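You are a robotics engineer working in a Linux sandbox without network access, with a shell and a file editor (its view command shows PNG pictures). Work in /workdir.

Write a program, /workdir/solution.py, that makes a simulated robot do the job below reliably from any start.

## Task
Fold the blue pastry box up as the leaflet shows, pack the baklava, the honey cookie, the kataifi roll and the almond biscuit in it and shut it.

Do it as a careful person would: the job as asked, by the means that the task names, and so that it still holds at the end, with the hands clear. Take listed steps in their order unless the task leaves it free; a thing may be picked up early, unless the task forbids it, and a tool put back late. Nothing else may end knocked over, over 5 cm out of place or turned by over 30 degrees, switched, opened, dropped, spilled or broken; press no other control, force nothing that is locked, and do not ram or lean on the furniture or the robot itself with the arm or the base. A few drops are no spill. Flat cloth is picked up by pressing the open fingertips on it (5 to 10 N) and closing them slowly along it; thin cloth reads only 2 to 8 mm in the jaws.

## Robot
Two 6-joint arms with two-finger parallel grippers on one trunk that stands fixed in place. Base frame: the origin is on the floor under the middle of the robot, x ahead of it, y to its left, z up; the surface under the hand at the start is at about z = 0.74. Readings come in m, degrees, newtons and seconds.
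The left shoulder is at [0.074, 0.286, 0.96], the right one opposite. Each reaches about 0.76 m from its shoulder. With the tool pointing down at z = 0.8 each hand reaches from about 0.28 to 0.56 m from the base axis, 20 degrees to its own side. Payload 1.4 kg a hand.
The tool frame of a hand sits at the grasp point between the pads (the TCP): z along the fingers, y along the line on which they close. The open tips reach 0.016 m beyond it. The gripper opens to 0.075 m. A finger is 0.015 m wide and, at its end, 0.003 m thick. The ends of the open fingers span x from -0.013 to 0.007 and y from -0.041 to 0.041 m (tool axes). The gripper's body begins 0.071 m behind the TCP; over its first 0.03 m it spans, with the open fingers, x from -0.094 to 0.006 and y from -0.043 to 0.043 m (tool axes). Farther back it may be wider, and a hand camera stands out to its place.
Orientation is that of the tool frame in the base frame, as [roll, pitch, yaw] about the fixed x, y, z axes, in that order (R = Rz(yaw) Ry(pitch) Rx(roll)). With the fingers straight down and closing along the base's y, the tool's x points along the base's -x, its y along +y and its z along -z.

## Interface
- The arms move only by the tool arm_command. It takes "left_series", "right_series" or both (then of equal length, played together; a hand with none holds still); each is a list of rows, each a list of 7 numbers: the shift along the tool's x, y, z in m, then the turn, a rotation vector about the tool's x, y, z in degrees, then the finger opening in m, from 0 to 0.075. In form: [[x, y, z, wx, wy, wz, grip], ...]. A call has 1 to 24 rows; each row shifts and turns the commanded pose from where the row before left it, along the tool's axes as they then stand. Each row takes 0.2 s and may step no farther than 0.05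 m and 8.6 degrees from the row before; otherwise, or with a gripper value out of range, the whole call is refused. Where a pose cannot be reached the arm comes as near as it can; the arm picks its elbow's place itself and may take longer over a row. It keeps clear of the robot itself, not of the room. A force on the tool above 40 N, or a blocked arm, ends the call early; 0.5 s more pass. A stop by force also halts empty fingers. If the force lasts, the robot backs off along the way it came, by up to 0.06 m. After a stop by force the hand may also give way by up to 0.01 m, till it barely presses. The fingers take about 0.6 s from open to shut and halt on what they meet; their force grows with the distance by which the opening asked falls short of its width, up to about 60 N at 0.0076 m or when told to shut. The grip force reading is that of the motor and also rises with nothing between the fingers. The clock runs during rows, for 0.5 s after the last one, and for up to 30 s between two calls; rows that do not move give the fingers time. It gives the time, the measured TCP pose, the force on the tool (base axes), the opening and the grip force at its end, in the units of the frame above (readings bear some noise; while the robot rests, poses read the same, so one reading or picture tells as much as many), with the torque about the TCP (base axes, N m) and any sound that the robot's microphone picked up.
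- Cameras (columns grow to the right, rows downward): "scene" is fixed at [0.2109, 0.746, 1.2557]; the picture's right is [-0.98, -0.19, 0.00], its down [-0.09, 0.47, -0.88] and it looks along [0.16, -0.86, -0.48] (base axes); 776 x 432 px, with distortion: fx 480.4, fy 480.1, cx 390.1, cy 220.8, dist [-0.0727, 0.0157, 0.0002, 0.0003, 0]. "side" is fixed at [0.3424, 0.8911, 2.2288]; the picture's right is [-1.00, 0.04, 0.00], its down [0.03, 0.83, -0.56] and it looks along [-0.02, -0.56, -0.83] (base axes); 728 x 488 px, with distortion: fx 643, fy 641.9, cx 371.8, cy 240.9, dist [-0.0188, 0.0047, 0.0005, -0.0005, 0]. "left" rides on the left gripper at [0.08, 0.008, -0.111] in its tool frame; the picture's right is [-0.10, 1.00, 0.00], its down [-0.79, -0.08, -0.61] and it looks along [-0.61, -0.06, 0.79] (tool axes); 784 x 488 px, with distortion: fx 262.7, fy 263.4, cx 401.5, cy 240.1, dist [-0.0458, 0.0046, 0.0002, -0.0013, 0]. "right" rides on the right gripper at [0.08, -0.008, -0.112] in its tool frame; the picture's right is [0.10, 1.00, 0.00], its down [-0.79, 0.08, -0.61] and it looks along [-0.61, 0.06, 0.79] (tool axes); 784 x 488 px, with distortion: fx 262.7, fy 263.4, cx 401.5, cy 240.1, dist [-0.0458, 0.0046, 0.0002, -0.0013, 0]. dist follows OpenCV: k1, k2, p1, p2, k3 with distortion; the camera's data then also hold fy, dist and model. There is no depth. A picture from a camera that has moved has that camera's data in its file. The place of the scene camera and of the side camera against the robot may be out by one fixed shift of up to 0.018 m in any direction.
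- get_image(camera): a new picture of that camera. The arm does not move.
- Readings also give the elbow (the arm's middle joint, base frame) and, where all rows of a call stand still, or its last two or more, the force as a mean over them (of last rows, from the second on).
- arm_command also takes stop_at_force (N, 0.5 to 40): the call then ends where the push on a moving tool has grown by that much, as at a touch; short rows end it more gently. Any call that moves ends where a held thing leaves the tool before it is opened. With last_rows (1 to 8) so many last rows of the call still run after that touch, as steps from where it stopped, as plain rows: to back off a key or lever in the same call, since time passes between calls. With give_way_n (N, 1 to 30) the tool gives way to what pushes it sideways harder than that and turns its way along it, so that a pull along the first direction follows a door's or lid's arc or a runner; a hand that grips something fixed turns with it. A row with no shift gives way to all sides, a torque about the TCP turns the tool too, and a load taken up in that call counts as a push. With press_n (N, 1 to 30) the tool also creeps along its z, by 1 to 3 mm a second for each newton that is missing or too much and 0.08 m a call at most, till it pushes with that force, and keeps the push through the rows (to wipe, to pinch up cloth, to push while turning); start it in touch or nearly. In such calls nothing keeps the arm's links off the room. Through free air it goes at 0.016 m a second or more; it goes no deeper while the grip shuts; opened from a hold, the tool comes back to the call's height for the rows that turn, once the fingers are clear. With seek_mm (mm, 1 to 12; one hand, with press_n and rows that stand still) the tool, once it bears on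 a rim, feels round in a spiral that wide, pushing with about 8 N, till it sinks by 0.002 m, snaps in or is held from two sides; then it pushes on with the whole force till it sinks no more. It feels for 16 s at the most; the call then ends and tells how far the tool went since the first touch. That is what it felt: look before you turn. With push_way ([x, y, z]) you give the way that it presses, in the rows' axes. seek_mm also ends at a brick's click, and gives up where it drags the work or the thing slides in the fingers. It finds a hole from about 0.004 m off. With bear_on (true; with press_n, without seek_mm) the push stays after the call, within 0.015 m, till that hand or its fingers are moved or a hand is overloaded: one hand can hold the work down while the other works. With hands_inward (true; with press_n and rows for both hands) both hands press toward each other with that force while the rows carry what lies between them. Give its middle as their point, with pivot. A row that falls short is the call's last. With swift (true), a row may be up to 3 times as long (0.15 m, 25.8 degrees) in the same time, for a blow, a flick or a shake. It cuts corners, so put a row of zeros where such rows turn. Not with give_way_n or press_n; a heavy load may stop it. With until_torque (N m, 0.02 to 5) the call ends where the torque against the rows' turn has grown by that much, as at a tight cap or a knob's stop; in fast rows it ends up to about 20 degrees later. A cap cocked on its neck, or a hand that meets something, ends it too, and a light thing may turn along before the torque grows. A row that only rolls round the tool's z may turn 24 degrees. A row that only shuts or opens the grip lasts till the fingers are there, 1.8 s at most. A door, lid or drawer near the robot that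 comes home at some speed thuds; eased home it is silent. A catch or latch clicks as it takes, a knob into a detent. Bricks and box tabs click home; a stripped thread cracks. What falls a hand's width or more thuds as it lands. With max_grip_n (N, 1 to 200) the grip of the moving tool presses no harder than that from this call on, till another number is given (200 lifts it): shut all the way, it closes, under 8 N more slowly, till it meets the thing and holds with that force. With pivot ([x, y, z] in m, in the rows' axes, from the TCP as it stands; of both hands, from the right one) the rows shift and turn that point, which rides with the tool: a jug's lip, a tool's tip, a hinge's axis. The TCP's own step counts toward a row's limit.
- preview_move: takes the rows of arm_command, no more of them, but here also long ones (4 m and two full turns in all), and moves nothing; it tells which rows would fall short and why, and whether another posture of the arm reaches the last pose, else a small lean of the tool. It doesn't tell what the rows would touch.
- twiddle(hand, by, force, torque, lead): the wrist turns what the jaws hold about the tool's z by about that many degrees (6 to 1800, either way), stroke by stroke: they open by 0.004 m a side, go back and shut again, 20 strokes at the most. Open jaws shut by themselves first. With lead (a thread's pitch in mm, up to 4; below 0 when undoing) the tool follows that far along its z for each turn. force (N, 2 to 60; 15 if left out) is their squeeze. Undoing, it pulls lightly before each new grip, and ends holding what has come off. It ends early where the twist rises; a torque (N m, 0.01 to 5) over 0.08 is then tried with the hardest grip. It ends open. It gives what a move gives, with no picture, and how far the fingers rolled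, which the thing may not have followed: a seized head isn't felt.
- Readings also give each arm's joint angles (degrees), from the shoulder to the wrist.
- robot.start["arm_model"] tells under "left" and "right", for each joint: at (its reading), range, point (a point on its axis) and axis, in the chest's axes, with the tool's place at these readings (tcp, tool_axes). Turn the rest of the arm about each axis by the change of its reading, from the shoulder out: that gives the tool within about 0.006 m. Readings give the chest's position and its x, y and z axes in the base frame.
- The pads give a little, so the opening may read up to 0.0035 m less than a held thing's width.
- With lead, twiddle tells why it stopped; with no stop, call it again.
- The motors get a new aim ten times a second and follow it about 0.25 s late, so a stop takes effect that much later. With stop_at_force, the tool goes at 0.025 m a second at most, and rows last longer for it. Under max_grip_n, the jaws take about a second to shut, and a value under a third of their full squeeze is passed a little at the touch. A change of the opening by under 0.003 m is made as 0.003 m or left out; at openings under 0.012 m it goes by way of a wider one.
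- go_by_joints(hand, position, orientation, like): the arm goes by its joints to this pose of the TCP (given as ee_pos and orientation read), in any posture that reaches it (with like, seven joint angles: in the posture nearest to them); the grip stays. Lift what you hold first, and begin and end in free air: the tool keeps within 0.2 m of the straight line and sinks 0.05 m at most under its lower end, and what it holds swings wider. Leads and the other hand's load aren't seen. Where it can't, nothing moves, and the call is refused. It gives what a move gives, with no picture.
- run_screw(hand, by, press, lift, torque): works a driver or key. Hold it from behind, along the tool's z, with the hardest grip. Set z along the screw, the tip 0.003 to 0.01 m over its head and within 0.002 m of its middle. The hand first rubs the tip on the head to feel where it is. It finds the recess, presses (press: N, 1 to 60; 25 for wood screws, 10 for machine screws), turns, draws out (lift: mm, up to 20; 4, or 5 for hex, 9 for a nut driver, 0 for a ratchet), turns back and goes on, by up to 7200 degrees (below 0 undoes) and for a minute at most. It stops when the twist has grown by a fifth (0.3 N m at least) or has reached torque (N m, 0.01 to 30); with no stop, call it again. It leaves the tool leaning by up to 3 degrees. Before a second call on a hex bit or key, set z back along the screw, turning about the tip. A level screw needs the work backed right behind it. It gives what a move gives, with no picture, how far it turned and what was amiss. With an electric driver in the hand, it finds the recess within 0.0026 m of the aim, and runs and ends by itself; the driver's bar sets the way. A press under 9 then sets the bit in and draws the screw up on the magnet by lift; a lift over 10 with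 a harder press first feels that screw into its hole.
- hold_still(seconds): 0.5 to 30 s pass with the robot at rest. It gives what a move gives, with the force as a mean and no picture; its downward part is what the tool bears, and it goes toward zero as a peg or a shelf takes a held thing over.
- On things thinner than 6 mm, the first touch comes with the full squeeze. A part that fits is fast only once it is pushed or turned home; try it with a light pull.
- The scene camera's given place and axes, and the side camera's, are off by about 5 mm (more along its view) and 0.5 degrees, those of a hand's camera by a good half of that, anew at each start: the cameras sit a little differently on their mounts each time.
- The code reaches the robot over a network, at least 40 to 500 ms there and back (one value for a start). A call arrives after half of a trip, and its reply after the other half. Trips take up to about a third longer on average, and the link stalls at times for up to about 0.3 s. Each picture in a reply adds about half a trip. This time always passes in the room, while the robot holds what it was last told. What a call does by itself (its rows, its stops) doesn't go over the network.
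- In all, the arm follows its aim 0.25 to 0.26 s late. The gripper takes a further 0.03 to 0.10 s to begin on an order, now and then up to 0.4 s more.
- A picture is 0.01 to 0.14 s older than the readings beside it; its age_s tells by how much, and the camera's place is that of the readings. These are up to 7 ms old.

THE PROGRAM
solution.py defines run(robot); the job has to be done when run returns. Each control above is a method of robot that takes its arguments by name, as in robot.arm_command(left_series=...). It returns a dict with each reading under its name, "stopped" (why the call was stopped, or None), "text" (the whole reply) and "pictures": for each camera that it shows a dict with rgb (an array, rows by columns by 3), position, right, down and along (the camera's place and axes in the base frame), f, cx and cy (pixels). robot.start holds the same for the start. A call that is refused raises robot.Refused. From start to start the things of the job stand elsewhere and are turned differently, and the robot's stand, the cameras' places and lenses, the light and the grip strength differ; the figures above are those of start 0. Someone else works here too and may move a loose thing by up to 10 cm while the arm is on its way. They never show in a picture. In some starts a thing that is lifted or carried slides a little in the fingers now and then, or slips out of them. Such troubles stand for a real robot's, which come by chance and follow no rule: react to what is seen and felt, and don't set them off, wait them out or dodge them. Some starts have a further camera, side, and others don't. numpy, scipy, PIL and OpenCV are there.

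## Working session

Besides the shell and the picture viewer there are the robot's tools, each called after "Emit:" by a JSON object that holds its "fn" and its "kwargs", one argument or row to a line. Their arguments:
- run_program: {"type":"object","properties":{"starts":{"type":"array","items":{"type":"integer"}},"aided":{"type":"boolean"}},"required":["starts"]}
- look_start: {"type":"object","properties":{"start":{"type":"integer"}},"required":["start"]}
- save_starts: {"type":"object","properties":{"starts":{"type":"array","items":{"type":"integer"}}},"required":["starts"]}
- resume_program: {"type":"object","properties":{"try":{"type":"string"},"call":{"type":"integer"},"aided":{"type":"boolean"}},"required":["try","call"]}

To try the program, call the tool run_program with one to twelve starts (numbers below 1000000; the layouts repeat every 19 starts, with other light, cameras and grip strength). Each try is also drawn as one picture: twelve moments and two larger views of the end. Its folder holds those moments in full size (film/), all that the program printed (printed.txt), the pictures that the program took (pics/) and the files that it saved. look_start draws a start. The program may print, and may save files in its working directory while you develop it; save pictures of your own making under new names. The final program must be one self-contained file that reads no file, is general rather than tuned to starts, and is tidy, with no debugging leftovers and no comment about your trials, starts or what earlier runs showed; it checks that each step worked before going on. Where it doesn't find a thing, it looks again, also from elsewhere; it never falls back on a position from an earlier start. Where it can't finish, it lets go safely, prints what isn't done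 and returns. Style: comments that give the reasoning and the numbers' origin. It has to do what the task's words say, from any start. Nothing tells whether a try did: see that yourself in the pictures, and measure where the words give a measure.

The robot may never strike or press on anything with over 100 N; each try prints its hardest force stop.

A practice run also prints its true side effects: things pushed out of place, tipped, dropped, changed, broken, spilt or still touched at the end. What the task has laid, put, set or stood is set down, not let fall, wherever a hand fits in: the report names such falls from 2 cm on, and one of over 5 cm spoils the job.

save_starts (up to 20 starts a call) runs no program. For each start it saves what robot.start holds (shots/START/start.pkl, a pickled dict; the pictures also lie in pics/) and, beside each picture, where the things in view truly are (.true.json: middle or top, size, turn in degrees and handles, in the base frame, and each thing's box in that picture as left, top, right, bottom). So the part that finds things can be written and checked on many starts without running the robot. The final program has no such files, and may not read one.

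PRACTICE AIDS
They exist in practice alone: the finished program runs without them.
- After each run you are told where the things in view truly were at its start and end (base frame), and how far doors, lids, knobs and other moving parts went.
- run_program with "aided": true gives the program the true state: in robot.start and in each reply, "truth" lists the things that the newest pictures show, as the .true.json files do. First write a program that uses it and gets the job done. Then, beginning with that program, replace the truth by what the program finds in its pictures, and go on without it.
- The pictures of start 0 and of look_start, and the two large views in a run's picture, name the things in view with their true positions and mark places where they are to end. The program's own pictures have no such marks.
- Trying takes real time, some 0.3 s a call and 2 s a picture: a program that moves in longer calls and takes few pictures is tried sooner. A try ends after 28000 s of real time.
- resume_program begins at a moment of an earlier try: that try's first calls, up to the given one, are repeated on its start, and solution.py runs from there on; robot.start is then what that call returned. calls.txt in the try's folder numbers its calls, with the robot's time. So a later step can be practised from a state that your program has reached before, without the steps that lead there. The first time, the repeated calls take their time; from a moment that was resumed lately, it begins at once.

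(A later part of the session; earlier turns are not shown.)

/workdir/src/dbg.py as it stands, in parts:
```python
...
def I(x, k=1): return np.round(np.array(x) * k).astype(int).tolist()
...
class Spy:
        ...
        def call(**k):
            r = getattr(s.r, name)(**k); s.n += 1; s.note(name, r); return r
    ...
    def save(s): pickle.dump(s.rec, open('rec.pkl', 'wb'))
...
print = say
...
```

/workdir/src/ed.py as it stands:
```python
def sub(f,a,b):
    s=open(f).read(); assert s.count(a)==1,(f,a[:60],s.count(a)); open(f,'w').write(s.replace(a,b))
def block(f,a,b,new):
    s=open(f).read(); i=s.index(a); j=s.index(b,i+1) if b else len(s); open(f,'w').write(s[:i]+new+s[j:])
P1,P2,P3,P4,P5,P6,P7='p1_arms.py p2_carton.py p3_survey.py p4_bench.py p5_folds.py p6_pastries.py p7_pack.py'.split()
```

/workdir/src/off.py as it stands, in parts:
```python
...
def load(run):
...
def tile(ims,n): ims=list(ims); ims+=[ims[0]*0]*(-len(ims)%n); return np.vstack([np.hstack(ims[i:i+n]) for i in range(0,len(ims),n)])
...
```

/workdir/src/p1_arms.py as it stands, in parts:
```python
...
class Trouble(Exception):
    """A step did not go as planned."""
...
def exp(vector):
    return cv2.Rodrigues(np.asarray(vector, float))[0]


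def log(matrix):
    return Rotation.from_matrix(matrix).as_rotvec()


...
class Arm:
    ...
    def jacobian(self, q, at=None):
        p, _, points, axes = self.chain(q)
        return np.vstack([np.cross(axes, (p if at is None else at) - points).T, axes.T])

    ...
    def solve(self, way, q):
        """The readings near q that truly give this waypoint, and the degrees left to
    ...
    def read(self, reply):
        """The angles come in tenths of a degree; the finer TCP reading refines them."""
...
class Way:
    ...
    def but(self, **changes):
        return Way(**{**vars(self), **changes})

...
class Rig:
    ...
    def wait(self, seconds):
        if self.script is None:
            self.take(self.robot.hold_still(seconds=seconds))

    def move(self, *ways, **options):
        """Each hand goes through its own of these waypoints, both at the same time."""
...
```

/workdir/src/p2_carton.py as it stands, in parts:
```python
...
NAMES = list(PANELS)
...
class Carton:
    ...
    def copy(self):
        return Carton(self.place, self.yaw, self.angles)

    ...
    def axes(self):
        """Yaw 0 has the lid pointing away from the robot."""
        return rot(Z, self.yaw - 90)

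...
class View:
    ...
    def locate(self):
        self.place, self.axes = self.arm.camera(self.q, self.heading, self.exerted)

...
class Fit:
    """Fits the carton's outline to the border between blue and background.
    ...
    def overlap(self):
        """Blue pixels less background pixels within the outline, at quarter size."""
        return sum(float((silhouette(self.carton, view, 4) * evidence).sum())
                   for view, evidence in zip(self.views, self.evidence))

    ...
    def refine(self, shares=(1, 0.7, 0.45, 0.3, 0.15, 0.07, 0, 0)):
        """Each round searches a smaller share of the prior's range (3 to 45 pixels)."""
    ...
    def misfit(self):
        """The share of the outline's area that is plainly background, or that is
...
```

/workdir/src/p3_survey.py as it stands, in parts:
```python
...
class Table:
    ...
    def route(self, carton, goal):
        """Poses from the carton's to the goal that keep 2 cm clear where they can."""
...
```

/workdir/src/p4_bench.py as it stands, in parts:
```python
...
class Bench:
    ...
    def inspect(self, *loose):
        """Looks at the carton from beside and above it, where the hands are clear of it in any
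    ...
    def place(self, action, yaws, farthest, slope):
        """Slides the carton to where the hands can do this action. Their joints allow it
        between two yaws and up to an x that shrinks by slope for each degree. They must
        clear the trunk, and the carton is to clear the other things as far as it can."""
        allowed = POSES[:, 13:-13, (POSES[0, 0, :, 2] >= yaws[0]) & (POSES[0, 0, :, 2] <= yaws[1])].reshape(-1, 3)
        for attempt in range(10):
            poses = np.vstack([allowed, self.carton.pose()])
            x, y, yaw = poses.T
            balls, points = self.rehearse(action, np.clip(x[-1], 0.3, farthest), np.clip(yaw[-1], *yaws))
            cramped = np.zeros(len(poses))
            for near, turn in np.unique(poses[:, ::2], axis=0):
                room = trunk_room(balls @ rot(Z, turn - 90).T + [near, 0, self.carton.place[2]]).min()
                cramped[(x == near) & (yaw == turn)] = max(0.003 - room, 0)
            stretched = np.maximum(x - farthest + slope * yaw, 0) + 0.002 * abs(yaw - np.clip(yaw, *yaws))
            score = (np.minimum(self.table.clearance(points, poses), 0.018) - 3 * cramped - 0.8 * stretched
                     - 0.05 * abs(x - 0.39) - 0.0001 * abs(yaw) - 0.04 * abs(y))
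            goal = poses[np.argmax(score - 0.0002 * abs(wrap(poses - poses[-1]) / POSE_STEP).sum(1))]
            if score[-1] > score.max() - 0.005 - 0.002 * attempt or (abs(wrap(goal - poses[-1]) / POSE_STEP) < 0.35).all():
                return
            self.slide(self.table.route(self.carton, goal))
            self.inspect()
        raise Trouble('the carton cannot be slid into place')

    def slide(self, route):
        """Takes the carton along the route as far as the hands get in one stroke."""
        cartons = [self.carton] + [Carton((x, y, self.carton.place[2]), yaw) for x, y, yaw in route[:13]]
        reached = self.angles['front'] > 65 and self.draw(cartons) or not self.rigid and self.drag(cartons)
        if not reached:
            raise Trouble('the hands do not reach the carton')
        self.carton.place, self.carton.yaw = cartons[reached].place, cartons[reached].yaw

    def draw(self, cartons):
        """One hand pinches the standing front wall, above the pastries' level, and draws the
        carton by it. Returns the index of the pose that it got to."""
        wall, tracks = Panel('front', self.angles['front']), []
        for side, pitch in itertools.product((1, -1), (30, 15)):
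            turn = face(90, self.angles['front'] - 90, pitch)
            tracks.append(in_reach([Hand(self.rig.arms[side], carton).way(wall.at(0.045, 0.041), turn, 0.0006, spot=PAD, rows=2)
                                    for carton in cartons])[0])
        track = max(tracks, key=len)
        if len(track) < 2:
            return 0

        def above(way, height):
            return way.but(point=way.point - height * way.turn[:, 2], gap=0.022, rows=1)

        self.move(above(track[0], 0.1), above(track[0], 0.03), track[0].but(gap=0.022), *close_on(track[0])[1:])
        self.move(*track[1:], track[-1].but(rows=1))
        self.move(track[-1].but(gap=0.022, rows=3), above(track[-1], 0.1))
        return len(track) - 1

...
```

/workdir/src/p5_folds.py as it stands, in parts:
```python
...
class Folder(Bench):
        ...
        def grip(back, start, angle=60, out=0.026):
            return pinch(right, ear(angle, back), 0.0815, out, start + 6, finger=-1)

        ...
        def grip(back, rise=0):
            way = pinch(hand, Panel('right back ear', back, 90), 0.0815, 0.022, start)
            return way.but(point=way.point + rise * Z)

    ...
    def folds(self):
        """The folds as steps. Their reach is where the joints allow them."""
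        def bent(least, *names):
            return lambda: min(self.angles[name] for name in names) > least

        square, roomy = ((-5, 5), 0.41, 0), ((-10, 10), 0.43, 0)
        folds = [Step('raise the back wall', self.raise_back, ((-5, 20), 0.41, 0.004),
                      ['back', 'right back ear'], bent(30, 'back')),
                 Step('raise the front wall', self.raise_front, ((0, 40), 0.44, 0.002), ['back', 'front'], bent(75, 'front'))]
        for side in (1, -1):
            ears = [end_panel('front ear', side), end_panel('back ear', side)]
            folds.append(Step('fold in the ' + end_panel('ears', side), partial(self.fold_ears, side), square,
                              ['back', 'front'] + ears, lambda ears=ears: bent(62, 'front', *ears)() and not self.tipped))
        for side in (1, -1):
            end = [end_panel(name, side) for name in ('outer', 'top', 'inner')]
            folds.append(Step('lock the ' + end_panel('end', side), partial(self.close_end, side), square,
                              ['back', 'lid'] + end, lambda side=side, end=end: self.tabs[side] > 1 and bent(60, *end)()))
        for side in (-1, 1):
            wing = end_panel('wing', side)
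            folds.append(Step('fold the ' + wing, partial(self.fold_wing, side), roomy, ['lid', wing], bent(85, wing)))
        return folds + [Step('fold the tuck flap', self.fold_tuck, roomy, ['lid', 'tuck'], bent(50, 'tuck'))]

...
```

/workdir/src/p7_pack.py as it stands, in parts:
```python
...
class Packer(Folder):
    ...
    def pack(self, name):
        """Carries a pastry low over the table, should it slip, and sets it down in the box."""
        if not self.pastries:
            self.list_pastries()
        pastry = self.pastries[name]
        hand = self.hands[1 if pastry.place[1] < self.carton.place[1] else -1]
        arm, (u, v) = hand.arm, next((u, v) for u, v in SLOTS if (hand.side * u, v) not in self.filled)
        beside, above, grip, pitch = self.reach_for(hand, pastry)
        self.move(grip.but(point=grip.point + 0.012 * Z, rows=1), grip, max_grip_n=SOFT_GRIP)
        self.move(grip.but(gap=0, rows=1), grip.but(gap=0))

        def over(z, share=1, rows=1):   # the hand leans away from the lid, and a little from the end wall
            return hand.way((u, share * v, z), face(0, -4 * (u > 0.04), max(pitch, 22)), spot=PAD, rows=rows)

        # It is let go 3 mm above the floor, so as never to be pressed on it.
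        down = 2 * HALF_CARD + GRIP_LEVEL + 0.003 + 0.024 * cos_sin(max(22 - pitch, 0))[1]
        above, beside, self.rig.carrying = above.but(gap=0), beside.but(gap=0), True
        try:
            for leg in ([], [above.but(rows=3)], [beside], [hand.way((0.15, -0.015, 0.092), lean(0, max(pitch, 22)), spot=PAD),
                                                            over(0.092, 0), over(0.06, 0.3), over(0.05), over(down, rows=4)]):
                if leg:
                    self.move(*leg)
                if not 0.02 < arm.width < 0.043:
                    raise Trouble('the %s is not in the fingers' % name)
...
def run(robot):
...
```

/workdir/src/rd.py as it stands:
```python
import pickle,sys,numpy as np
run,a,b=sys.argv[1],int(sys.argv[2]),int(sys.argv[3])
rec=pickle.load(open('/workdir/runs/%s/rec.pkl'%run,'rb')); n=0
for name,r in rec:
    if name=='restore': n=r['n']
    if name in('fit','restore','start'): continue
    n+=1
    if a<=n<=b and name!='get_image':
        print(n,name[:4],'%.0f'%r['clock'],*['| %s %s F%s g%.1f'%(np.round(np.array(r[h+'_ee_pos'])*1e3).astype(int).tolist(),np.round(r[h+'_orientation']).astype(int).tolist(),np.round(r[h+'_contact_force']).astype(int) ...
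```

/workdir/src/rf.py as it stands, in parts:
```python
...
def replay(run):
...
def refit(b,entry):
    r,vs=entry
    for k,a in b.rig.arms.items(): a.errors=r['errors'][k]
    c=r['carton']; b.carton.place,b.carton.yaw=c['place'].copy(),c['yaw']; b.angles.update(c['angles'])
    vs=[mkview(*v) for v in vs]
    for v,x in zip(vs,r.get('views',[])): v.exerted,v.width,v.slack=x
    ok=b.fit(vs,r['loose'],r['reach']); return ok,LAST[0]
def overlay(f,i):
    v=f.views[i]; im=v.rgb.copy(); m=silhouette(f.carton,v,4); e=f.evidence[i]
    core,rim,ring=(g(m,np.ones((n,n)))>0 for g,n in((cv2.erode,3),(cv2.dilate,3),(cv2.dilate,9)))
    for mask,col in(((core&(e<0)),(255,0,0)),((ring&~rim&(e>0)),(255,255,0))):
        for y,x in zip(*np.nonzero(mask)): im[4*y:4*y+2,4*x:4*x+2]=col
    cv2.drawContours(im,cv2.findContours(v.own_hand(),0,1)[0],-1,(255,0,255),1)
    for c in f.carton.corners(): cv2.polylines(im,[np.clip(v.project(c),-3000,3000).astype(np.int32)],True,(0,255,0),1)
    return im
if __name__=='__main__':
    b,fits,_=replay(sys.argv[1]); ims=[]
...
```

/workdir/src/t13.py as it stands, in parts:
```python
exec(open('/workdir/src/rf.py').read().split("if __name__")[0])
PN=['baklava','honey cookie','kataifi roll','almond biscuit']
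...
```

```bash
cd /workdir/src; sed -n '/pack the honey/,/pack the kata/p' ../runs/091_start1/log.txt | cut -c1-150; sed -n '/pack the bakl/,/pack the almo/p' ../runs/091_start2/log.txt | cut -c1-150; python3 rd.py 091_start1 363 378 | cut -d'|' -f1,3; python3 rd.py 091_start2 371 381 | cut -d'|' -f1,2; head -c 1200 rf.py; python3 rf.py 091_start4 26
```

```text
# pack the honey cookie
 plan [276, 473] yaw -72 tool 108 pitch 28 gap 56 haz 0.00
 find1 365 hon [-2, 1] 2 c0.64
Trouble: the honey cookie is not in the fingers
 look4 379 m779/12 at [382, 1] -0.4 err [-1, 0] -0.0  
 find3 386 hon [-2, -1] 1 c0.84 | ?[347, 592] 118 c0.08
 plan [273, 473] yaw -72 tool 108 pitch 28 gap 56 haz 0.00
 find1 389 hon [-2, 0] 2 c0.64
 find1 397 hon [-1, -2] 3 c0.58
 in box honey cookie [-62, -12, 16] -1 0
 look4 406 m779/11 at [382, 1] -0.5 err [0, 0] -0.1  
KEEP 11 406 t=645
# pack the kataifi roll
# pack the baklava
 find5 320 kat [0, 2] 2 c0.42 | alm [4, -2] -9 c0.37
 find5 320 hon [0, -3] -1 c0.76 | bak [1, -2] -2 c0.68 | ?[475, 433] -179 c0.20 | ?[339, 267] 171 c0.19
 listed alm [562, -461] hon [401, 350] bak [478, 358] kat [611, -403]
 plan [478, 358] yaw -83 tool 97 pitch 28 gap 56 haz 0.00
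 find1 323 bak [-1, 10] 0 c0.38
 find3 330 bak [0, -1] 0 c0.84 | hon [0, -1] 0 c0.76 | ?[473, 442] -174 c0.18 | ?[427, 440] -166 c0.13
 plan [476, 359] yaw -81 tool 99 pitch 28 gap 56 haz 0.00
 find1 333 bak [-1, 10] 0 c0.39
 find1 341 bak [0, -2] -1 c0.87
 in box baklava [-24, 16, 16] -1 0
 look4 350 m838/4 at [399, -4] 2.2 err [-1, -1] -0.2  
KEEP 10 350 t=604
# pack the honey cookie
 plan [401, 350] yaw -89 tool 91 pitch 28 gap 56 haz 0.00
 find1 353 hon [1, 0] 1 c0.59
 find1 361 hon [0, -2] 1 c0.64
 in box honey cookie [-65, -17, 16] 1 0
 look4 370 m814/4 at [399, -3] 2.2 err [0, -1] -0.2  
KEEP 11 370 t=633
# pack the kataifi roll
 plan [611, -403] yaw -47 tool -47 pitch 28 gap 56 haz 0.00
 find1 373 kat [0, 0] 0 c0.38
  STOP 377 stopped in row 1 (right hand): the held thing left the tool; the commanded pose is now the measured one
Trouble: a move was stopped
 look4 387 m787/4 at [399, -3] 2.2 err [0, -1] -0.2  
 find3 394 kat [1, -1] 0 c0.64 | alm [2, -1] -5 c0.47
 plan [611, -403] yaw -47 tool -47 pitch 28 gap 56 haz 0.00
 find1 397 kat [-1, 2] 1 c0.36
 find1 405 kat [-5, 2] 1 c0.72
 in box kataifi roll [25, 16, 16] 0 0
 look4 414 m795/4 at [399, -3] 2.2 err [0, -1] -0.2  
KEEP 12 414 t=698
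# pack the almond biscuit
363 arm_ 583 | [372, 185, 880] [-176, 24, -175] F[3, -1, -1] g55.9
364 arm_ 588 | [291, 470, 808] [-178, 27, -68] F[0, 0, 1] g55.9
366 arm_ 589 | [286, 470, 767] [-178, 27, -68] F[-1, -1, 1] g55.9
367 arm_ 590 | [286, 470, 766] [-178, 27, -68] F[-2, -1, 1] g42.9
368 arm_ 592 | [289, 470, 809] [-178, 27, -67] F[-1, 0, -1] g18.9
369 arm_ 594 | [290, 469, 839] [-178, 27, -67] F[0, 0, -2] g35.9
370 arm_ 595 | [290, 470, 840] [-178, 27, -67] F[0, 0, -2] g35.9
371 arm_ 596 | [290, 470, 840] [-178, 27, -67] F[0, 0, -2] g35.9
372 arm_ 597 | [290, 469, 877] [-178, 27, -67] F[0, -1, -3] g35.9
373 arm_ 601 | [376, 254, 926] [178, 13, 156] F[-4, 1, -2] g67.9
374 arm_ 603 | [395, 205, 939] [-178, 11, 125] F[0, 0, 0] g74.9
377 arm_ 605 | [350, 185, 940] [-177, 4, -176] F[4, -1, 0] g74.9
371 arm_ 636 | [397, -189, 879] [-180, 26, -172] F[4, 1, 0] g56.3 
372 arm_ 640 | [613, -393, 814] [-180, 28, 138] F[-1, -1, 0] g56.3 
374 arm_ 642 | [615, -397, 775] [180, 29, 138] F[1, 0, 1] g56.3 
375 arm_ 644 | [613, -398, 769] [-180, 29, 138] F[-1, 1, 1] g27.5 
376 arm_ 646 | [613, -397, 808] [-179, 28, 138] F[-2, 0, -2] g28.7 
377 arm_ 647 | [615, -393, 818] [-180, 29, 139] F[-8, 1, 0] g15.4 
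378 arm_ 649 | [611, -393, 836] [-179, 28, 139] F[2, -1, -2] g36.5 
379 arm_ 650 | [611, -394, 837] [-179, 28, 139] F[-2, 0, -2] g36.5 
380 arm_ 651 | [611, -394, 837] [-179, 28, 139] F[-1, 0, -1] g36.5 
381 arm_ 652 | [610, -394, 862] [-179, 28, 139] F[-1, 0, 0] g36.5 
"""replay fits: rf.py run call [call...]  -> v/a.png"""
exec(open('/workdir/src/off.py').read())
def replay(run):
    d='/workdir/runs/'+run; rec=pickle.load(open(d+'/rec.pkl','rb')); n=0
    class R: start=pickle.load(open('/workdir/shots/0/start.pkl','rb')) if rec[1][0]=='restore' else rec[0][1]
    b=Packer(Spy(R)); rig=b.rig; views=[]; fits={}
    fs={c:[f for f in sorted(glob.glob(d+'/pics/*_%s.png'%c)) if '/000_' not in f] for c in('left','right')}
    for c in fs: k=sum(1 for name,r in rec if name=='get_image' and c in r['pictures']); fs[c]=fs[c][len(fs[c])-k:]
    for name,r in rec[1:]:
        if name=='restore':
            n=r['n']
            for k,a in rig.arms.items(): vars(a).update(r['arms'][k]); a.way=Way(**{**a.way,'arm':a})
        elif name=='fit': fits.setdefault(n,[]).append((r,views[-r['n']:]))
        else:
            n+=1
            if name=='get_image':
                cam=list(r['pictures'])[0]
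                if cam in fs: a=rig.arms[1 if cam=='right' else -1]; views.append((n,a,a.q,a.heading,a.width,a.force,r['pictures'][cam],fs[cam].pop(0)))
            elif 'left_ee_pos' in r: rig.take(r)
    return b,fits,views
def mkview(n,a,q,h,w,F,pic,f):
    cl26 0.08104426787741204 547 0.081 [279, -55, 739] -0.9 {}
```

View /workdir/v/a.png

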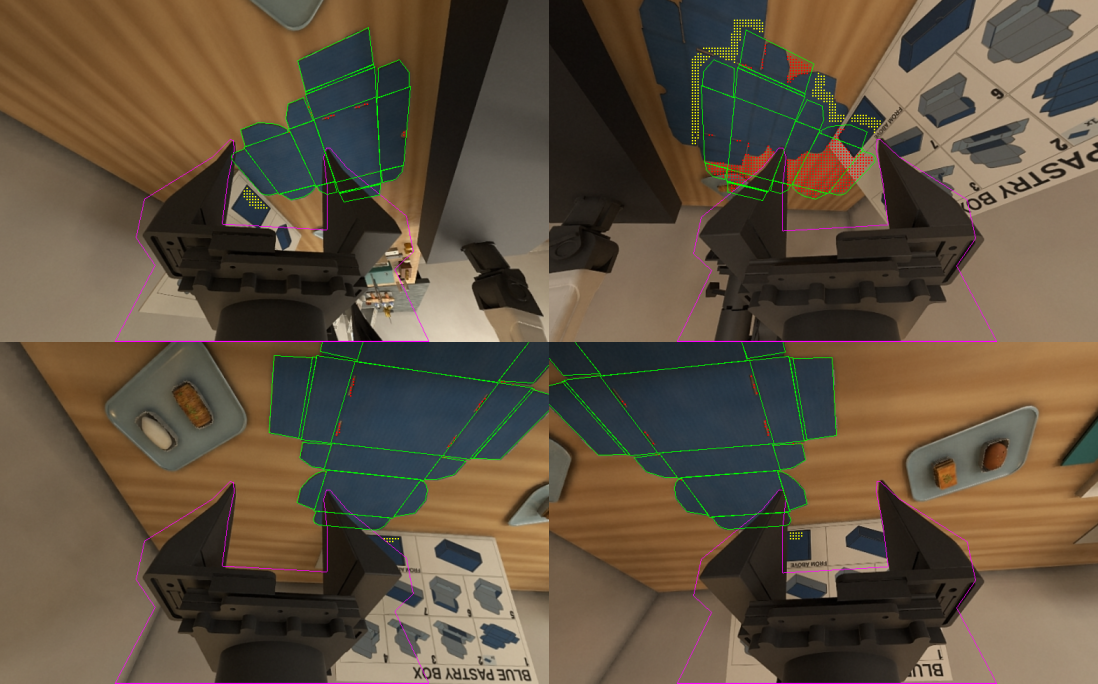

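```bash
cd /workdir/src; python3 rd.py 091_start4 16 24; cat > t24.py <<'E'
import pickle,sys,glob,numpy as np
from scipy.spatial.transform import Rotation as Ro
for d in sorted(glob.glob('/workdir/runs/09[01]_*')):
    rec=pickle.load(open(d+'/rec.pkl','rb')); n=0; s=rec[0][1]; M={}; out=[]; al=[]
    def pose(r,h): return np.array(r[h+'_ee_pos']),Ro.from_euler('xyz',r[h+'_orientation'],degrees=True).as_matrix()
    for h in('left','right'): p,R=pose(s,h); M[h]=R.T@(s['pictures'][h]['position']-p)
    for name,r in rec[1:]:
        if name=='fit': continue
        n+=1
        if name=='get_image':
            h=list(r['pictures'])[0]; p,R=pose(last,h); e=np.linalg.norm(p+R@M[h]-r['pictures'][h]['position'])*1e3; al.append(e)
            if e>1.0: out.append('%d%s:%.1f'%(n,h[0],e))
        else: last=r
    print(d[-10:],np.round(np.percentile(al,[50,90]),2),*out)
print(rec[3][1].keys(), rec[3][1]['pictures'][list(rec[3][1]['pictures'])[0]].keys())
E
python3 t24.py; python3 - <<'E'
import pickle
rec=pickle.load(open('/workdir/runs/091_start4/rec.pkl','rb'))
rec=[r for r in rec if r[0]!='fit']
print(rec[21][1]['text'][:900]); print(rec[20][1]['left_joint angles'],rec[19][1]['left_joint angles'])
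E
```

```text
16 arm_ 19 | [398, -32, 784] [165, 10, -92] F[2, 1, 0] g0.0 | [383, 181, 786] [-162, 16, 88] F[2, 0, 2] g0.0
17 arm_ 20 | [396, -33, 772] [165, 10, -92] F[0, 1, 2] g0.0 | [382, 181, 763] [-162, 16, 88] F[0, 1, 0] g0.0
18 arm_ 24 | [346, -169, 760] [166, 8, -91] F[2, 3, 9] g0.0 | [451, 11, 765] [-165, 21, 87] F[-12, 10, 11] g0.0
19 arm_ 25 | [345, -186, 760] [166, 7, -91] F[2, 3, 8] g0.0 | [460, -14, 762] [-168, 23, 86] F[-10, 8, 11] g0.0
20 arm_ 28 | [341, -179, 858] [165, 10, -92] F[0, 0, -1] g0.0 | [481, -18, 852] [-176, 25, 83] F[4, -3, -4] g0.0
21 arm_ 30 | [346, -273, 932] [177, 7, -122] F[0, 0, -1] g74.9 | [358, 138, 950] [178, 16, 118] F[2, -2, 1] g74.6
24 arm_ 32 | [302, -253, 935] [-179, 1, 179] F[3, 0, 0] g74.9 | [309, 117, 941] [-176, 10, 179] F[1, 1, 0] g74.6
090_start0 [0.48 0.9 ] 12l:1.5 44r:1.3 83l:1.1 110l:1.1 117r:1.1 120r:1.3 154l:1.5 204r:1.1 211r:1.2 355l:1.3 382r:1.0 419l:1.0 474l:1.1 504l:1.2
90_start18 [0.78 1.51] 3l:1.5 8r:1.1 12l:2.1 23r:1.1 26r:1.0 32r:1.2 44r:1.7 45l:1.6 47r:2.2 50r:1.7 55l:1.0 69r:1.0 82r:1.1 92r:1.6 93l:1.2 95r:1.5 96l:1.4 105r:1.3 113r:1.1 145r:1.7 152r:1.6 153l:1.2 170r:1.2 207l:1.5 242r:1.6 255r:1.2 256l:1.7 275r:2.1 282r:1.7 293r:1.0 313r:1.1 333r:1.2 334l:1.5 340r:1.0 368r:1.2 379r:1.4 393r:1.4
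090_start2 [0.53 1.04] 5r:1.0 12l:1.1 14r:1.2
090_start4 [0.63 1.04] 41l:1.5 55r:1.4 58r:1.3 61r:1.2 69r:1.3 87l:1.1 115r:1.0 124r:1.2 156r:1.7 159r:1.5 160l:1.3 181r:1.1 264r:1.2 270r:1.3 271l:1.6 288r:1.1 308r:1.1 388r:1.2 409l:1.0 428r:1.4 429l:1.0 535r:1.1
091_start1 [0.64 1.17] 6l:1.1 15l:1.2 51l:1.1 56r:1.2 57l:1.1 60l:1.1 62r:1.2 63l:1.6 67l:1.0 76l:1.1 82l:1.1 88l:1.2 128r:1.2 131r:1.6 145l:1.2 192r:1.0 193l:1.4 198r:1.0 224l:1.1 231l:1.2 240l:1.3 284l:1.2 304l:1.1 308l:1.2 320r:1.2 324l:1.4 328l:1.0 345l:1.3 365l:1.3 389l:1.5 456l:1.1
091_start2 [0.56 1.14] 5r:1.1 12l:1.2 24r:1.2 36r:1.8 57l:1.3 60l:1.2 68r:1.3 71r:1.6 74r:1.1 99r:1.1 106r:1.0 116r:1.3 119r:1.3 169r:1.2 176r:1.3 265r:1.1 305r:1.4 316r:1.1 346r:1.0 353l:1.5 366r:1.2 383r:1.1 390r:1.2
091_start4 [0.62 1.06] 5r:1.2 48r:1.4 63r:1.1 64l:1.0 66r:1.4 69r:1.7 81l:1.1 144r:1.2 177r:1.6 180r:1.3 181l:1.1 250r:1.2 256r:1.3 257l:1.3 275l:1.5 288l:1.1 292l:1.0 328l:1.4 355r:1.0 368r:1.1 376l:1.2 392l:1.4 395r:1.2
091_start6 [0.66 1.26] 2r:1.2 5r:1.0 11r:1.2 12l:1.6 57l:1.3 68r:1.0 71r:1.2 72l:1.3 74r:1.4 75l:1.4 87r:1.1 93r:1.1 100l:1.1 117r:1.5 139r:1.3 142r:1.3 143l:1.0 176r:1.3 177l:1.1 195l:1.3 202r:1.3 208r:1.4 227l:1.4 262l:1.1 279l:1.1 297r:1.4 330r:1.1 337r:1.1 338l:1.8 349l:1.2 363l:1.3 395r:1.2
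dict_keys(['stopped', 'text', 'taken', 'truth', 'pictures']) dict_keys(['position', 'right', 'down', 'along', 'f', 'cx', 'cy', 'fy', 'dist', 'model', 'age_s'])
clock: 29.7
left_ee_pos: [0.3585, 0.1384, 0.9505]
left_orientation: [178.1, 15.9, 117.7]
left_contact_force: [2.0, -1.5, 0.8]
left_ft_torque: [0.0, 0.0, -0.08]
left_gripper_width: 0.0746
left_gripper_force: 0.1
left_joint angles: [28.9, 9.6, 0.0, 100.1, 55.8, 82.9, -32.2]
left_elbow: [0.116, 0.269, 1.2198]
right_ee_pos: [0.3455, -0.2726, 0.9318]
right_orientation: [176.8, 6.8, -122.0]
right_contact_force: [-0.4, 0.5, -1.2]
right_ft_torque: [0.01, -0.01, 0.08]
right_gripper_width: 0.0749
right_gripper_force: 0.1
right_joint angles: [7.9, 8.3, 0.0, 105.7, 64.0, 82.7, -50.2]
right_elbow: [0.1182, -0.2922, 1.221]
left joints allow a turn about the tool's z of: [80.0, -160.0]
right joints allow a turn about the tool's z of: [180.0, -60.0]
chest position: [-0.0002, -0.0, 0.9599]
chest axes: [[1.0, 0.0, 0.0001], [0.0, 1.0, 0.0], [-0.0001, 0.0, 1.0]]
head pan, tilt: [-13.6, 64.1]
[33.5, 65.0, 0.0, 33.8, 72.6, 65.7, -62.4] [34.0, 75.4, 0.0, 33.8, 70.4, 64.4, -62.4]
```

```bash
cd /workdir/src; sed -n '/^def mkview/,$p' rf.py; cat > t25.py <<'E'
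src=open('/workdir/src/rf.py').read(); exec(src[:src.index('def draw')] if 'def draw' in src else src[:src.index('if __name__')])
b,fits,views=replay('091_start4')
r,vs=fits[26][0]
for v in vs: print(v[0],v[1].name,np.degrees(v[2]).round(1),v[3].round(1),v[6]['age_s'],np.round(v[6]['position'],3),v[7][-20:])
print(r['views']); print(r['errors'][-1].round(3)); print(r['errors'][1].round(3))
E
python3 t25.py
```

```text
def mkview(n,a,q,h,w,F,pic,f):
    class R: get_image=lambda camera:{'pictures':{a.name:{**pic,'rgb':np.array(Image.open(f).convert('RGB'))}}}
    a.q,a.heading,a.width=q,h,w; F=np.array([0,0,-(F[2]-3)*(F[2]>10)]); a.way.force=F; a.exerted=a.jacobian(q)[:3].T@F; v=View(R,a); v.n=n; return v
def refit(b,entry):
    r,vs=entry
    for k,a in b.rig.arms.items(): a.errors=r['errors'][k]
    c=r['carton']; b.carton.place,b.carton.yaw=c['place'].copy(),c['yaw']; b.angles.update(c['angles'])
    vs=[mkview(*v) for v in vs]
    for v,x in zip(vs,r.get('views',[])): v.exerted,v.width,v.slack=x
    ok=b.fit(vs,r['loose'],r['reach']); return ok,LAST[0]
def overlay(f,i):
    v=f.views[i]; im=v.rgb.copy(); m=silhouette(f.carton,v,4); e=f.evidence[i]
    core,rim,ring=(g(m,np.ones((n,n)))>0 for g,n in((cv2.erode,3),(cv2.dilate,3),(cv2.dilate,9)))
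    for mask,col in(((core&(e<0)),(255,0,0)),((ring&~rim&(e>0)),(255,255,0))):
        for y,x in zip(*np.nonzero(mask)): im[4*y:4*y+2,4*x:4*x+2]=col
    cv2.drawContours(im,cv2.findContours(v.own_hand(),0,1)[0],-1,(255,0,255),1)
    for c in f.carton.corners(): cv2.polylines(im,[np.clip(v.project(c),-3000,3000).astype(np.int32)],True,(0,255,0),1)
    return im
if __name__=='__main__':
    b,fits,_=replay(sys.argv[1]); ims=[]
    for n in sys.argv[2:]:
        ok,f=refit(b,fits[int(n)][0]); print(n,ok,f.matches,round(f.misfit(),3),I(f.carton.place,1e3),round(f.carton.yaw,1),{SHORT[k]:round(a) for k,a in f.carton.angles.items() if abs(a)>4})
        ims+=[cv2.resize(overlay(f,i),None,fx=0.7,fy=0.7,interpolation=cv2.INTER_AREA) for i in range(len(f.views))]
    save(tile(ims,2))
22 right [  7.9   8.3 105.7  64.   82.7 -50.2] [-1. -1.  1.  1.  1.  1.] 0.036 [ 0.308 -0.358  1.033] 4/pics/026_right.png
23 left [ 28.9   9.6 100.1  55.8  82.9 -32.2] [-1. -1.  1. -1.  1.  1.] 0.032 [0.312 0.235 1.036] t4/pics/027_left.png
25 right [ 10.    3.9 110.7  64.6  91.6  11.4] [ 1. -1.  1.  1.  1.  1.] 0.045 [ 0.218 -0.256  1.045] 4/pics/029_right.png
26 left [ 32.7   7.  105.3  57.2  91.1  31. ] [ 1. -1.  1.  1.  1.  1.] 0.055 [0.212 0.136 1.036] t4/pics/030_left.png
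[(array([0., 0., 0., 0., 0., 0.]), 0.0749, np.float64(1.0)), (array([0., 0., 0., 0., 0., 0.]), 0.0746, np.float64(1.0)), (array([0., 0., 0., 0., 0., 0.]), 0.0749, np.float64(1.0)), (array([0., 0., 0., 0., 0., 0.]), 0.0746, np.float64(1.0))]
[-0.014 -0.008  0.018  0.079  0.024  0.012  0.011  0.002  0.001  0.001 -0.001  0.002 -0.002 -0.     0.001  0.002 -0.004 -0.     0.    -0.     0.    -0.001 -0.    -0.    -0.002  0.    -0.    -0.001
 -0.    -0.   ]
[ 0.029  0.002 -0.013 -0.063 -0.014  0.011 -0.011 -0.002  0.    -0.006 -0.017  0.005  0.003 -0.    -0.003  0.002 -0.002  0.     0.    -0.    -0.    -0.     0.     0.    -0.001 -0.    -0.    -0.001
 -0.    -0.   ]
```

```bash
cd /workdir/src; cat > t25.py <<'E'
src=open('/workdir/src/rf.py').read(); exec(src[:src.index('if __name__')])
b,fits,views=replay('091_start4')
r,vs=fits[26][0]
ok,f=refit(b,fits[26][0])
v=f.views[1]; v.locate(); p0,R0=v.place.copy(),v.axes.copy(); print(p0, np.round(R0[:,2],2))
im=overlay(f,1)
print('exerted',v.exerted, v.q, v.heading)
d='/workdir/runs/091_start4/pics/'
save(tile([im]+[np.array(Image.open(d+n).convert('RGB')) for n in('027_left.png','030_left.png')]+[cv2.resize(np.array(Image.open(sorted(glob.glob(d+'../film/*'))[0]).convert('RGB')),im.shape[1::-1])],2)[::4*0+1,::1])
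E
python3 t25.py; ls ../runs/091_start4/pics | sed -n 40,64p | tr '\n' ' '; python3 -c "
from PIL import Image; im=Image.open('/workdir/v/a.png'); im.resize((im.width*2//3,im.height*2//3)).save('/workdir/v/a.png')"
```

```text
[0.3087 0.2471 1.0379] [ 0.31 -0.67 -0.67]
exerted [0. 0. 0. 0. 0. 0.] [ 0.5044  0.1678  1.7469  0.9736  1.4469 -0.562 ] [-1. -1.  1. -1.  1.  1.]
034_left.png 036_right.json 036_right.png 037_left.json 037_left.png 039_right.json 039_right.png 040_left.json 040_left.png 049_right.json 049_right.png 050_left.json 050_left.png 053_right.json 053_right.png 054_left.json 054_left.png 056_right.json 056_right.png 057_left.json 057_left.png 059_right.json 059_right.png 060_left.json 060_left.png 
```

View /workdir/v/a.png

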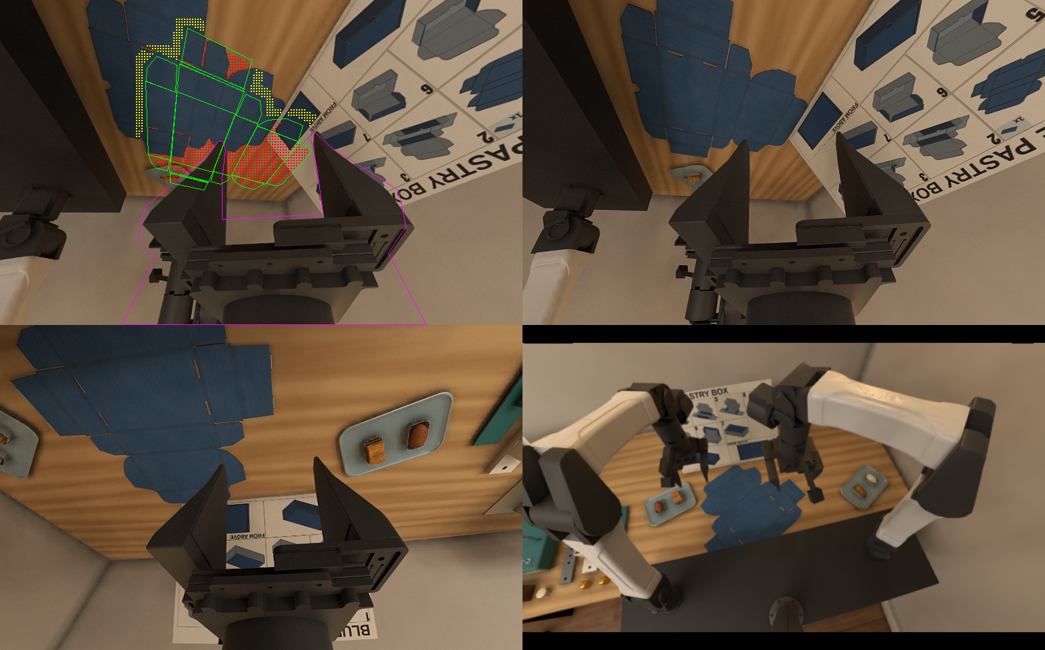

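```bash
cd /workdir/src; cat > t25.py <<'E'
src=open('/workdir/src/rf.py').read(); exec(src[:src.index('if __name__')])
b,fits,views=replay('091_start4')
r,vs=fits[26][0]
ok,f=refit(b,fits[26][0])
v=f.views[1]; q21=v.q.copy(); c=f.carton
from scipy.optimize import minimize
g=Fit(c,[v],1e-5,1e-3,dict.fromkeys(NAMES,0.01),(0.02,5)); v.locate(); p0,R0=v.place.copy(),v.axes.copy()
def sc(x): v.place,v.axes=p0+x[:3]*0.03,exp(x[3:]*0.1)@R0; return -g.overlap()
best=min((minimize(sc,np.random.randn(6),method='Nelder-Mead',options=dict(initial_simplex=np.random.randn(7,6)*1.5,maxfev=500)) for _ in range(8)),key=lambda r:r.fun)
sc(best.x); g.refine(); print(g.matches,g.misfit(),'shift',I(v.place-p0,1e3),'turn',np.degrees(log(v.axes@R0.T)).round(1))
J=v.arm.jacobian(q21,p0); print('dq',np.degrees(np.linalg.solve(J,np.r_[v.place-p0,log(v.axes@R0.T)])).round(1))
E
python3 t25.py
```

```text
217 0.031071428571428573 shift [26, -14, 40] turn [-4.6 -9.8 -0.1]
dq [  0.2  -1.2 -10.6   1.1   0.7  -0.1]
```

```bash
cd /workdir/src; cat > t26.py <<'E'
import pickle,sys,glob,re,numpy as np
for d in sorted(sum([glob.glob('/workdir/runs/%s_*'%a) for a in sys.argv[1:]],[])):
    rec=[r for r in pickle.load(open(d+'/rec.pkl','rb')) if r[0]!='fit']; out=[]
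    for l in open(d+'/log.txt'):
        if l.startswith('# pack'): name=l.split()[3][:3]
        if l.startswith(' plan'): plan=l.split()
        m=re.match(r' find1 (\d+)',l)
        if m:
            n=int(m.group(1)); h=list(rec[n][1]['pictures'])[0]
            if abs(rec[n-1][1][h+'_ee_pos'][1])>0.2 and rec[n+2][0]!='get_image' and rec[n+2][1][h+'_gripper_width']<0.05:
                out.append('%s:%s'%(name,'/'.join('%.0f'%(r[h+'_gripper_width']*1e3) for k,r in rec[n+2:n+6] if k!='get_image')))
    print(d[-10:],*out)
E
python3 t26.py 089 090 091; python3 - <<'E'
import json,glob
j=json.load(open(glob.glob('/workdir/shots/2/**/*scene*.true.json',recursive=True)[0]))
j=j if isinstance(j,list) else j.get('things',j)
for t in j:
    if t['name'] in('baklava','honey cookie','kataifi roll','almond biscuit'): print(t['name'],t.get('size'),t['centre'])
E
```

```text
089_start0
89_start18
089_start3 bak:38/30/30/30 hon:32/32/32/32 kat:34/25/25/25 alm:31/31/31/31
089_start4 bak:31/31/31/31 hon:32/32/32/32 kat:27/18/36/36 kat:26/26/26/26 alm:32/32/32/32
090_start0 bak:30/30/30/30 hon:31/31/31/31 kat:40/26/26/26 alm:32/32/32/32
90_start18 bak:30/30/30/30 hon:40/32/32/32 kat:41/27/27/27 alm:40/32/32/32
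090_start2
090_start4 bak:30/30/30/31 hon:36/31/31/31 kat:26/26/26/26 alm:32/32/32/32
091_start1 bak:30/30/30/30 hon:43/19/36/36 hon:32/32/32/32 kat:28/28/28/28 alm:40/31/31/31
091_start2 bak:39/31/31/31 hon:40/32/32/32 kat:28/29/15/36 kat:28/28/28/28 alm:32/32/32/32
091_start4 bak:30/30/30/30 hon:32/32/32/32 kat:27/27/27/27 alm:31/31/31/31
091_start6 bak:40/31/31/31 hon:32/32/32/32 kat:38/27/27/27 alm:43/32/32/32
baklava [0.054, 0.032, 0.028] [0.477, 0.363, 0.759]
honey cookie [0.054, 0.032, 0.028] [0.401, 0.355, 0.759]
kataifi roll [0.054, 0.032, 0.028] [0.619, -0.4, 0.759]
almond biscuit [0.054, 0.032, 0.028] [0.566, -0.455, 0.759]
```

```bash
cd /workdir/src; python3 - <<'E'
import pickle
for run,a,b in(('091_start2',374,378),('091_start2',398,402),('091_start2',355,358)):
    rec=[r for r in pickle.load(open('/workdir/runs/%s/rec.pkl'%run,'rb')) if r[0]!='fit']
    for n in range(a,b+1):
        r=rec[n][1]
        if rec[n][0]=='get_image': continue
        h='right' if a>360 else 'left'
        t=[t for t in r.get('truth') or [] if t['name']=='kataifi roll']
        print(n,r['clock'],r[h+'_gripper_width'],r[h+'_gripper_force'],r[h+'_ee_pos'],t and (t[0]['centre'],t[0]['yaw']))
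    print()
print(rec[377][1]['text'][:300])
E
cat ../runs/091_start2/printed.txt | tail -5; ls ../runs/091_start2/pics | awk -F_ '{print $1}' | uniq | sed -n '120,200p' | tr '\n' ' '
```

```text
374 641.6 0.0563 0.0 [0.6154, -0.397, 0.775] ([0.619, -0.4, 0.759], 131.0)
375 644.5 0.0275 3.7 [0.6132, -0.398, 0.7688] ([0.619, -0.398, 0.759], 133.0)
376 645.9 0.0287 9.7 [0.613, -0.3969, 0.8083] ([0.618, -0.398, 0.797], 133.0)
377 646.9 0.0154 0.0 [0.6153, -0.3926, 0.8176] ([0.618, -0.398, 0.759], 133.0)
378 648.8 0.0365 0.0 [0.6114, -0.3931, 0.8359] ([0.618, -0.398, 0.759], 133.0)

398 676.9 0.0551 0.0 [0.6142, -0.3997, 0.7666] ([0.618, -0.398, 0.759], 133.0)
399 679.8 0.0281 2.3 [0.6145, -0.4, 0.7653] ([0.618, -0.399, 0.759], 133.0)
400 681.0 0.0281 3.0 [0.6112, -0.4001, 0.7974] ([0.615, -0.399, 0.79], 133.0)
401 683.3 0.0281 2.7 [0.3899, -0.1718, 0.8051] ([0.393, -0.175, 0.799], -178.0)
402 686.0 0.0281 2.8 [0.4163, -0.0171, 0.765] ([0.421, -0.022, 0.759], -177.0)

355 614.1 0.0403 0.0 [0.4023, 0.3535, 0.7701] ([0.619, -0.4, 0.759], 131.0)
356 615.4 0.0319 2.9 [0.4016, 0.353, 0.8089] ([0.619, -0.4, 0.759], 131.0)
357 618.4 0.0319 3.8 [0.3724, 0.174, 0.8077] ([0.619, -0.4, 0.759], 131.0)
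358 621.1 0.0319 3.3 [0.3795, 0.0589, 0.7711] ([0.619, -0.4, 0.759], 131.0)

clock: 646.9
left_ee_pos: [0.3646, 0.1943, 0.938]
left_orientation: [178.2, 5.7, -178.2]
left_contact_force: [1.3, -0.6, 1.0]
left_ft_torque: [-0.04, -0.03, 0.05]
left_gripper_width: 0.0748
left_gripper_force: 0.0
left_joint angles: [18.3, 16.1, 0.0, 94.9, 64.2, 93.7, 20.1]
left_elbow: [0.149, 0.271
392 393 397 405 410 411 413 414 417 428 429 431 432 435 437 439 442 451 456 457 459 460 463 472 477 478 480 481 483 484 498 499 501 502 
```

```bash
cd /workdir/src; cat > e.py <<'E'
from ed import *
sub(P7,'''        self.move(grip.but(gap=0, rows=1), grip.but(gap=0))
''','''        self.move(grip.but(gap=0, rows=1), grip.but(gap=0))
        for _ in range(5):              # so softly, the jaws may take seconds to shut
            width = arm.width
            self.wait(0.6)
            if arm.width > width - 0.001 and width < 0.043:
                break
''')
sub(P4,'''            self.slide(self.table.route(self.carton, goal))
            self.inspect()
        raise Trouble('the carton cannot be slid into place')
''','''            if not self.slide(self.table.route(self.carton, goal)):
                return
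            self.inspect()
''')
sub(P4,'''        """Takes the carton along the route as far as the hands get in one stroke."""''','''        """Takes the carton along the route as far as the hands get in one stroke, and tells if they got anywhere."""''')
sub(P4,'''        if not reached:
            raise Trouble('the hands do not reach the carton')
        self.carton.place, self.carton.yaw = cartons[reached].place, cartons[reached].yaw
''','''        self.carton.place, self.carton.yaw = cartons[reached].place, cartons[reached].yaw
        return reached > 0
''')
sub(P5,"((0, 40), 0.44, 0.002), ['back', 'front'], bent(75, 'front'))]","((0, 40), 0.44, 0.002),\n                      ['back', 'front', 'right front ear', 'left front ear'], bent(75, 'front'))]")
E
python3 e.py; cat > mv.py <<'E'
"""mv.py run...  how far other things were displaced, and when"""
import pickle,sys,glob,numpy as np
for d in sorted(sum([glob.glob('/workdir/runs/%s_*'%a) for a in sys.argv[1:]],[])):
    rec=[r for r in pickle.load(open(d+'/rec.pkl','rb')) if r[0]!='fit']; first={}; last={}; out=[]
    for n,(k,r) in enumerate(rec):
        if k not in('start','get_image'): continue
        for t in r.get('truth') or []:
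            if t['name'].startswith('blue pastry box') and 'leaflet' not in t['name'] or 'centre' not in t or t['name'] in('baklava','honey cookie','kataifi roll','almond biscuit'): continue
            key=t['name']+('L' if t['centre'][1]>0 else 'R')*('dish' in t['name']); p=np.r_[np.array(t['centre'][:2])*1e3,t.get('yaw',0)]
            if abs(t['centre'][1])>0.5 and 'dish' not in key: continue
            first.setdefault(key,p); e=p-first[key]
            if np.abs(e-last.get(key,0*e)).max()>3: last[key]=e; out.append('%d %s%s'%(n,key[-6:],e.round().astype(int).tolist()))
    print(d[-11:],*out[:10])
print(list(first))
E
python3 mv.py 090 091
```

```text
/090_start0 23  dishR[5, 22, -9] 109  dishR[57, 33, -37] 142  dishR[53, 26, -32] 199  dishR[41, 15, -24] 440  dishL[-5, 7, -4]
090_start18
/090_start2
/090_start4
/091_start1
/091_start2
/091_start4
/091_start6
['oblong sweet dishL', 'oblong sweet dishR']
```

```bash
cd /workdir/src; cat > pic.py <<'E'
"""pic.py run call... -> the pictures of these calls"""
import pickle,sys,glob,numpy as np
from PIL import Image
d='/workdir/runs/'+sys.argv[1]; rec=[r for r in pickle.load(open(d+'/rec.pkl','rb'))]; n=0; calls={}
fs={c:[f for f in sorted(glob.glob(d+'/pics/*_%s.png'%c)) if '/000_' not in f] for c in('left','right','scene')}
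for c in fs: k=sum(1 for name,r in rec if name=='get_image' and c in r['pictures']); fs[c]=fs[c][len(fs[c])-k:]
for name,r in rec:
    if name=='restore': n=r['n']
    if name in('fit','restore','start'): continue
    n+=1
    if name=='get_image': calls[n]=fs[list(r['pictures'])[0]].pop(0)
ims=[np.array(Image.open(calls[min(calls,key=lambda c:abs(c-int(a)))]).convert('RGB').resize((588,366))) for a in sys.argv[2:]]
ims+=[ims[0]*0]*(len(ims)%2); Image.fromarray(np.vstack([np.hstack(ims[i:i+2]) for i in range(0,len(ims),2)])).save('/workdir/v/a.png')
E
python3 pic.py 090_start0 2 11 26 98 109 145; python3 - <<'E'
import json,glob
j=json.load(open(glob.glob('/workdir/shots/0/**/*scene*.true.json',recursive=True)[0]))
j=j if isinstance(j,list) else j.get('things',j)
for t in j:
    if 'dish' in t['name']: print(t)
E
```

```text
(no output)
```

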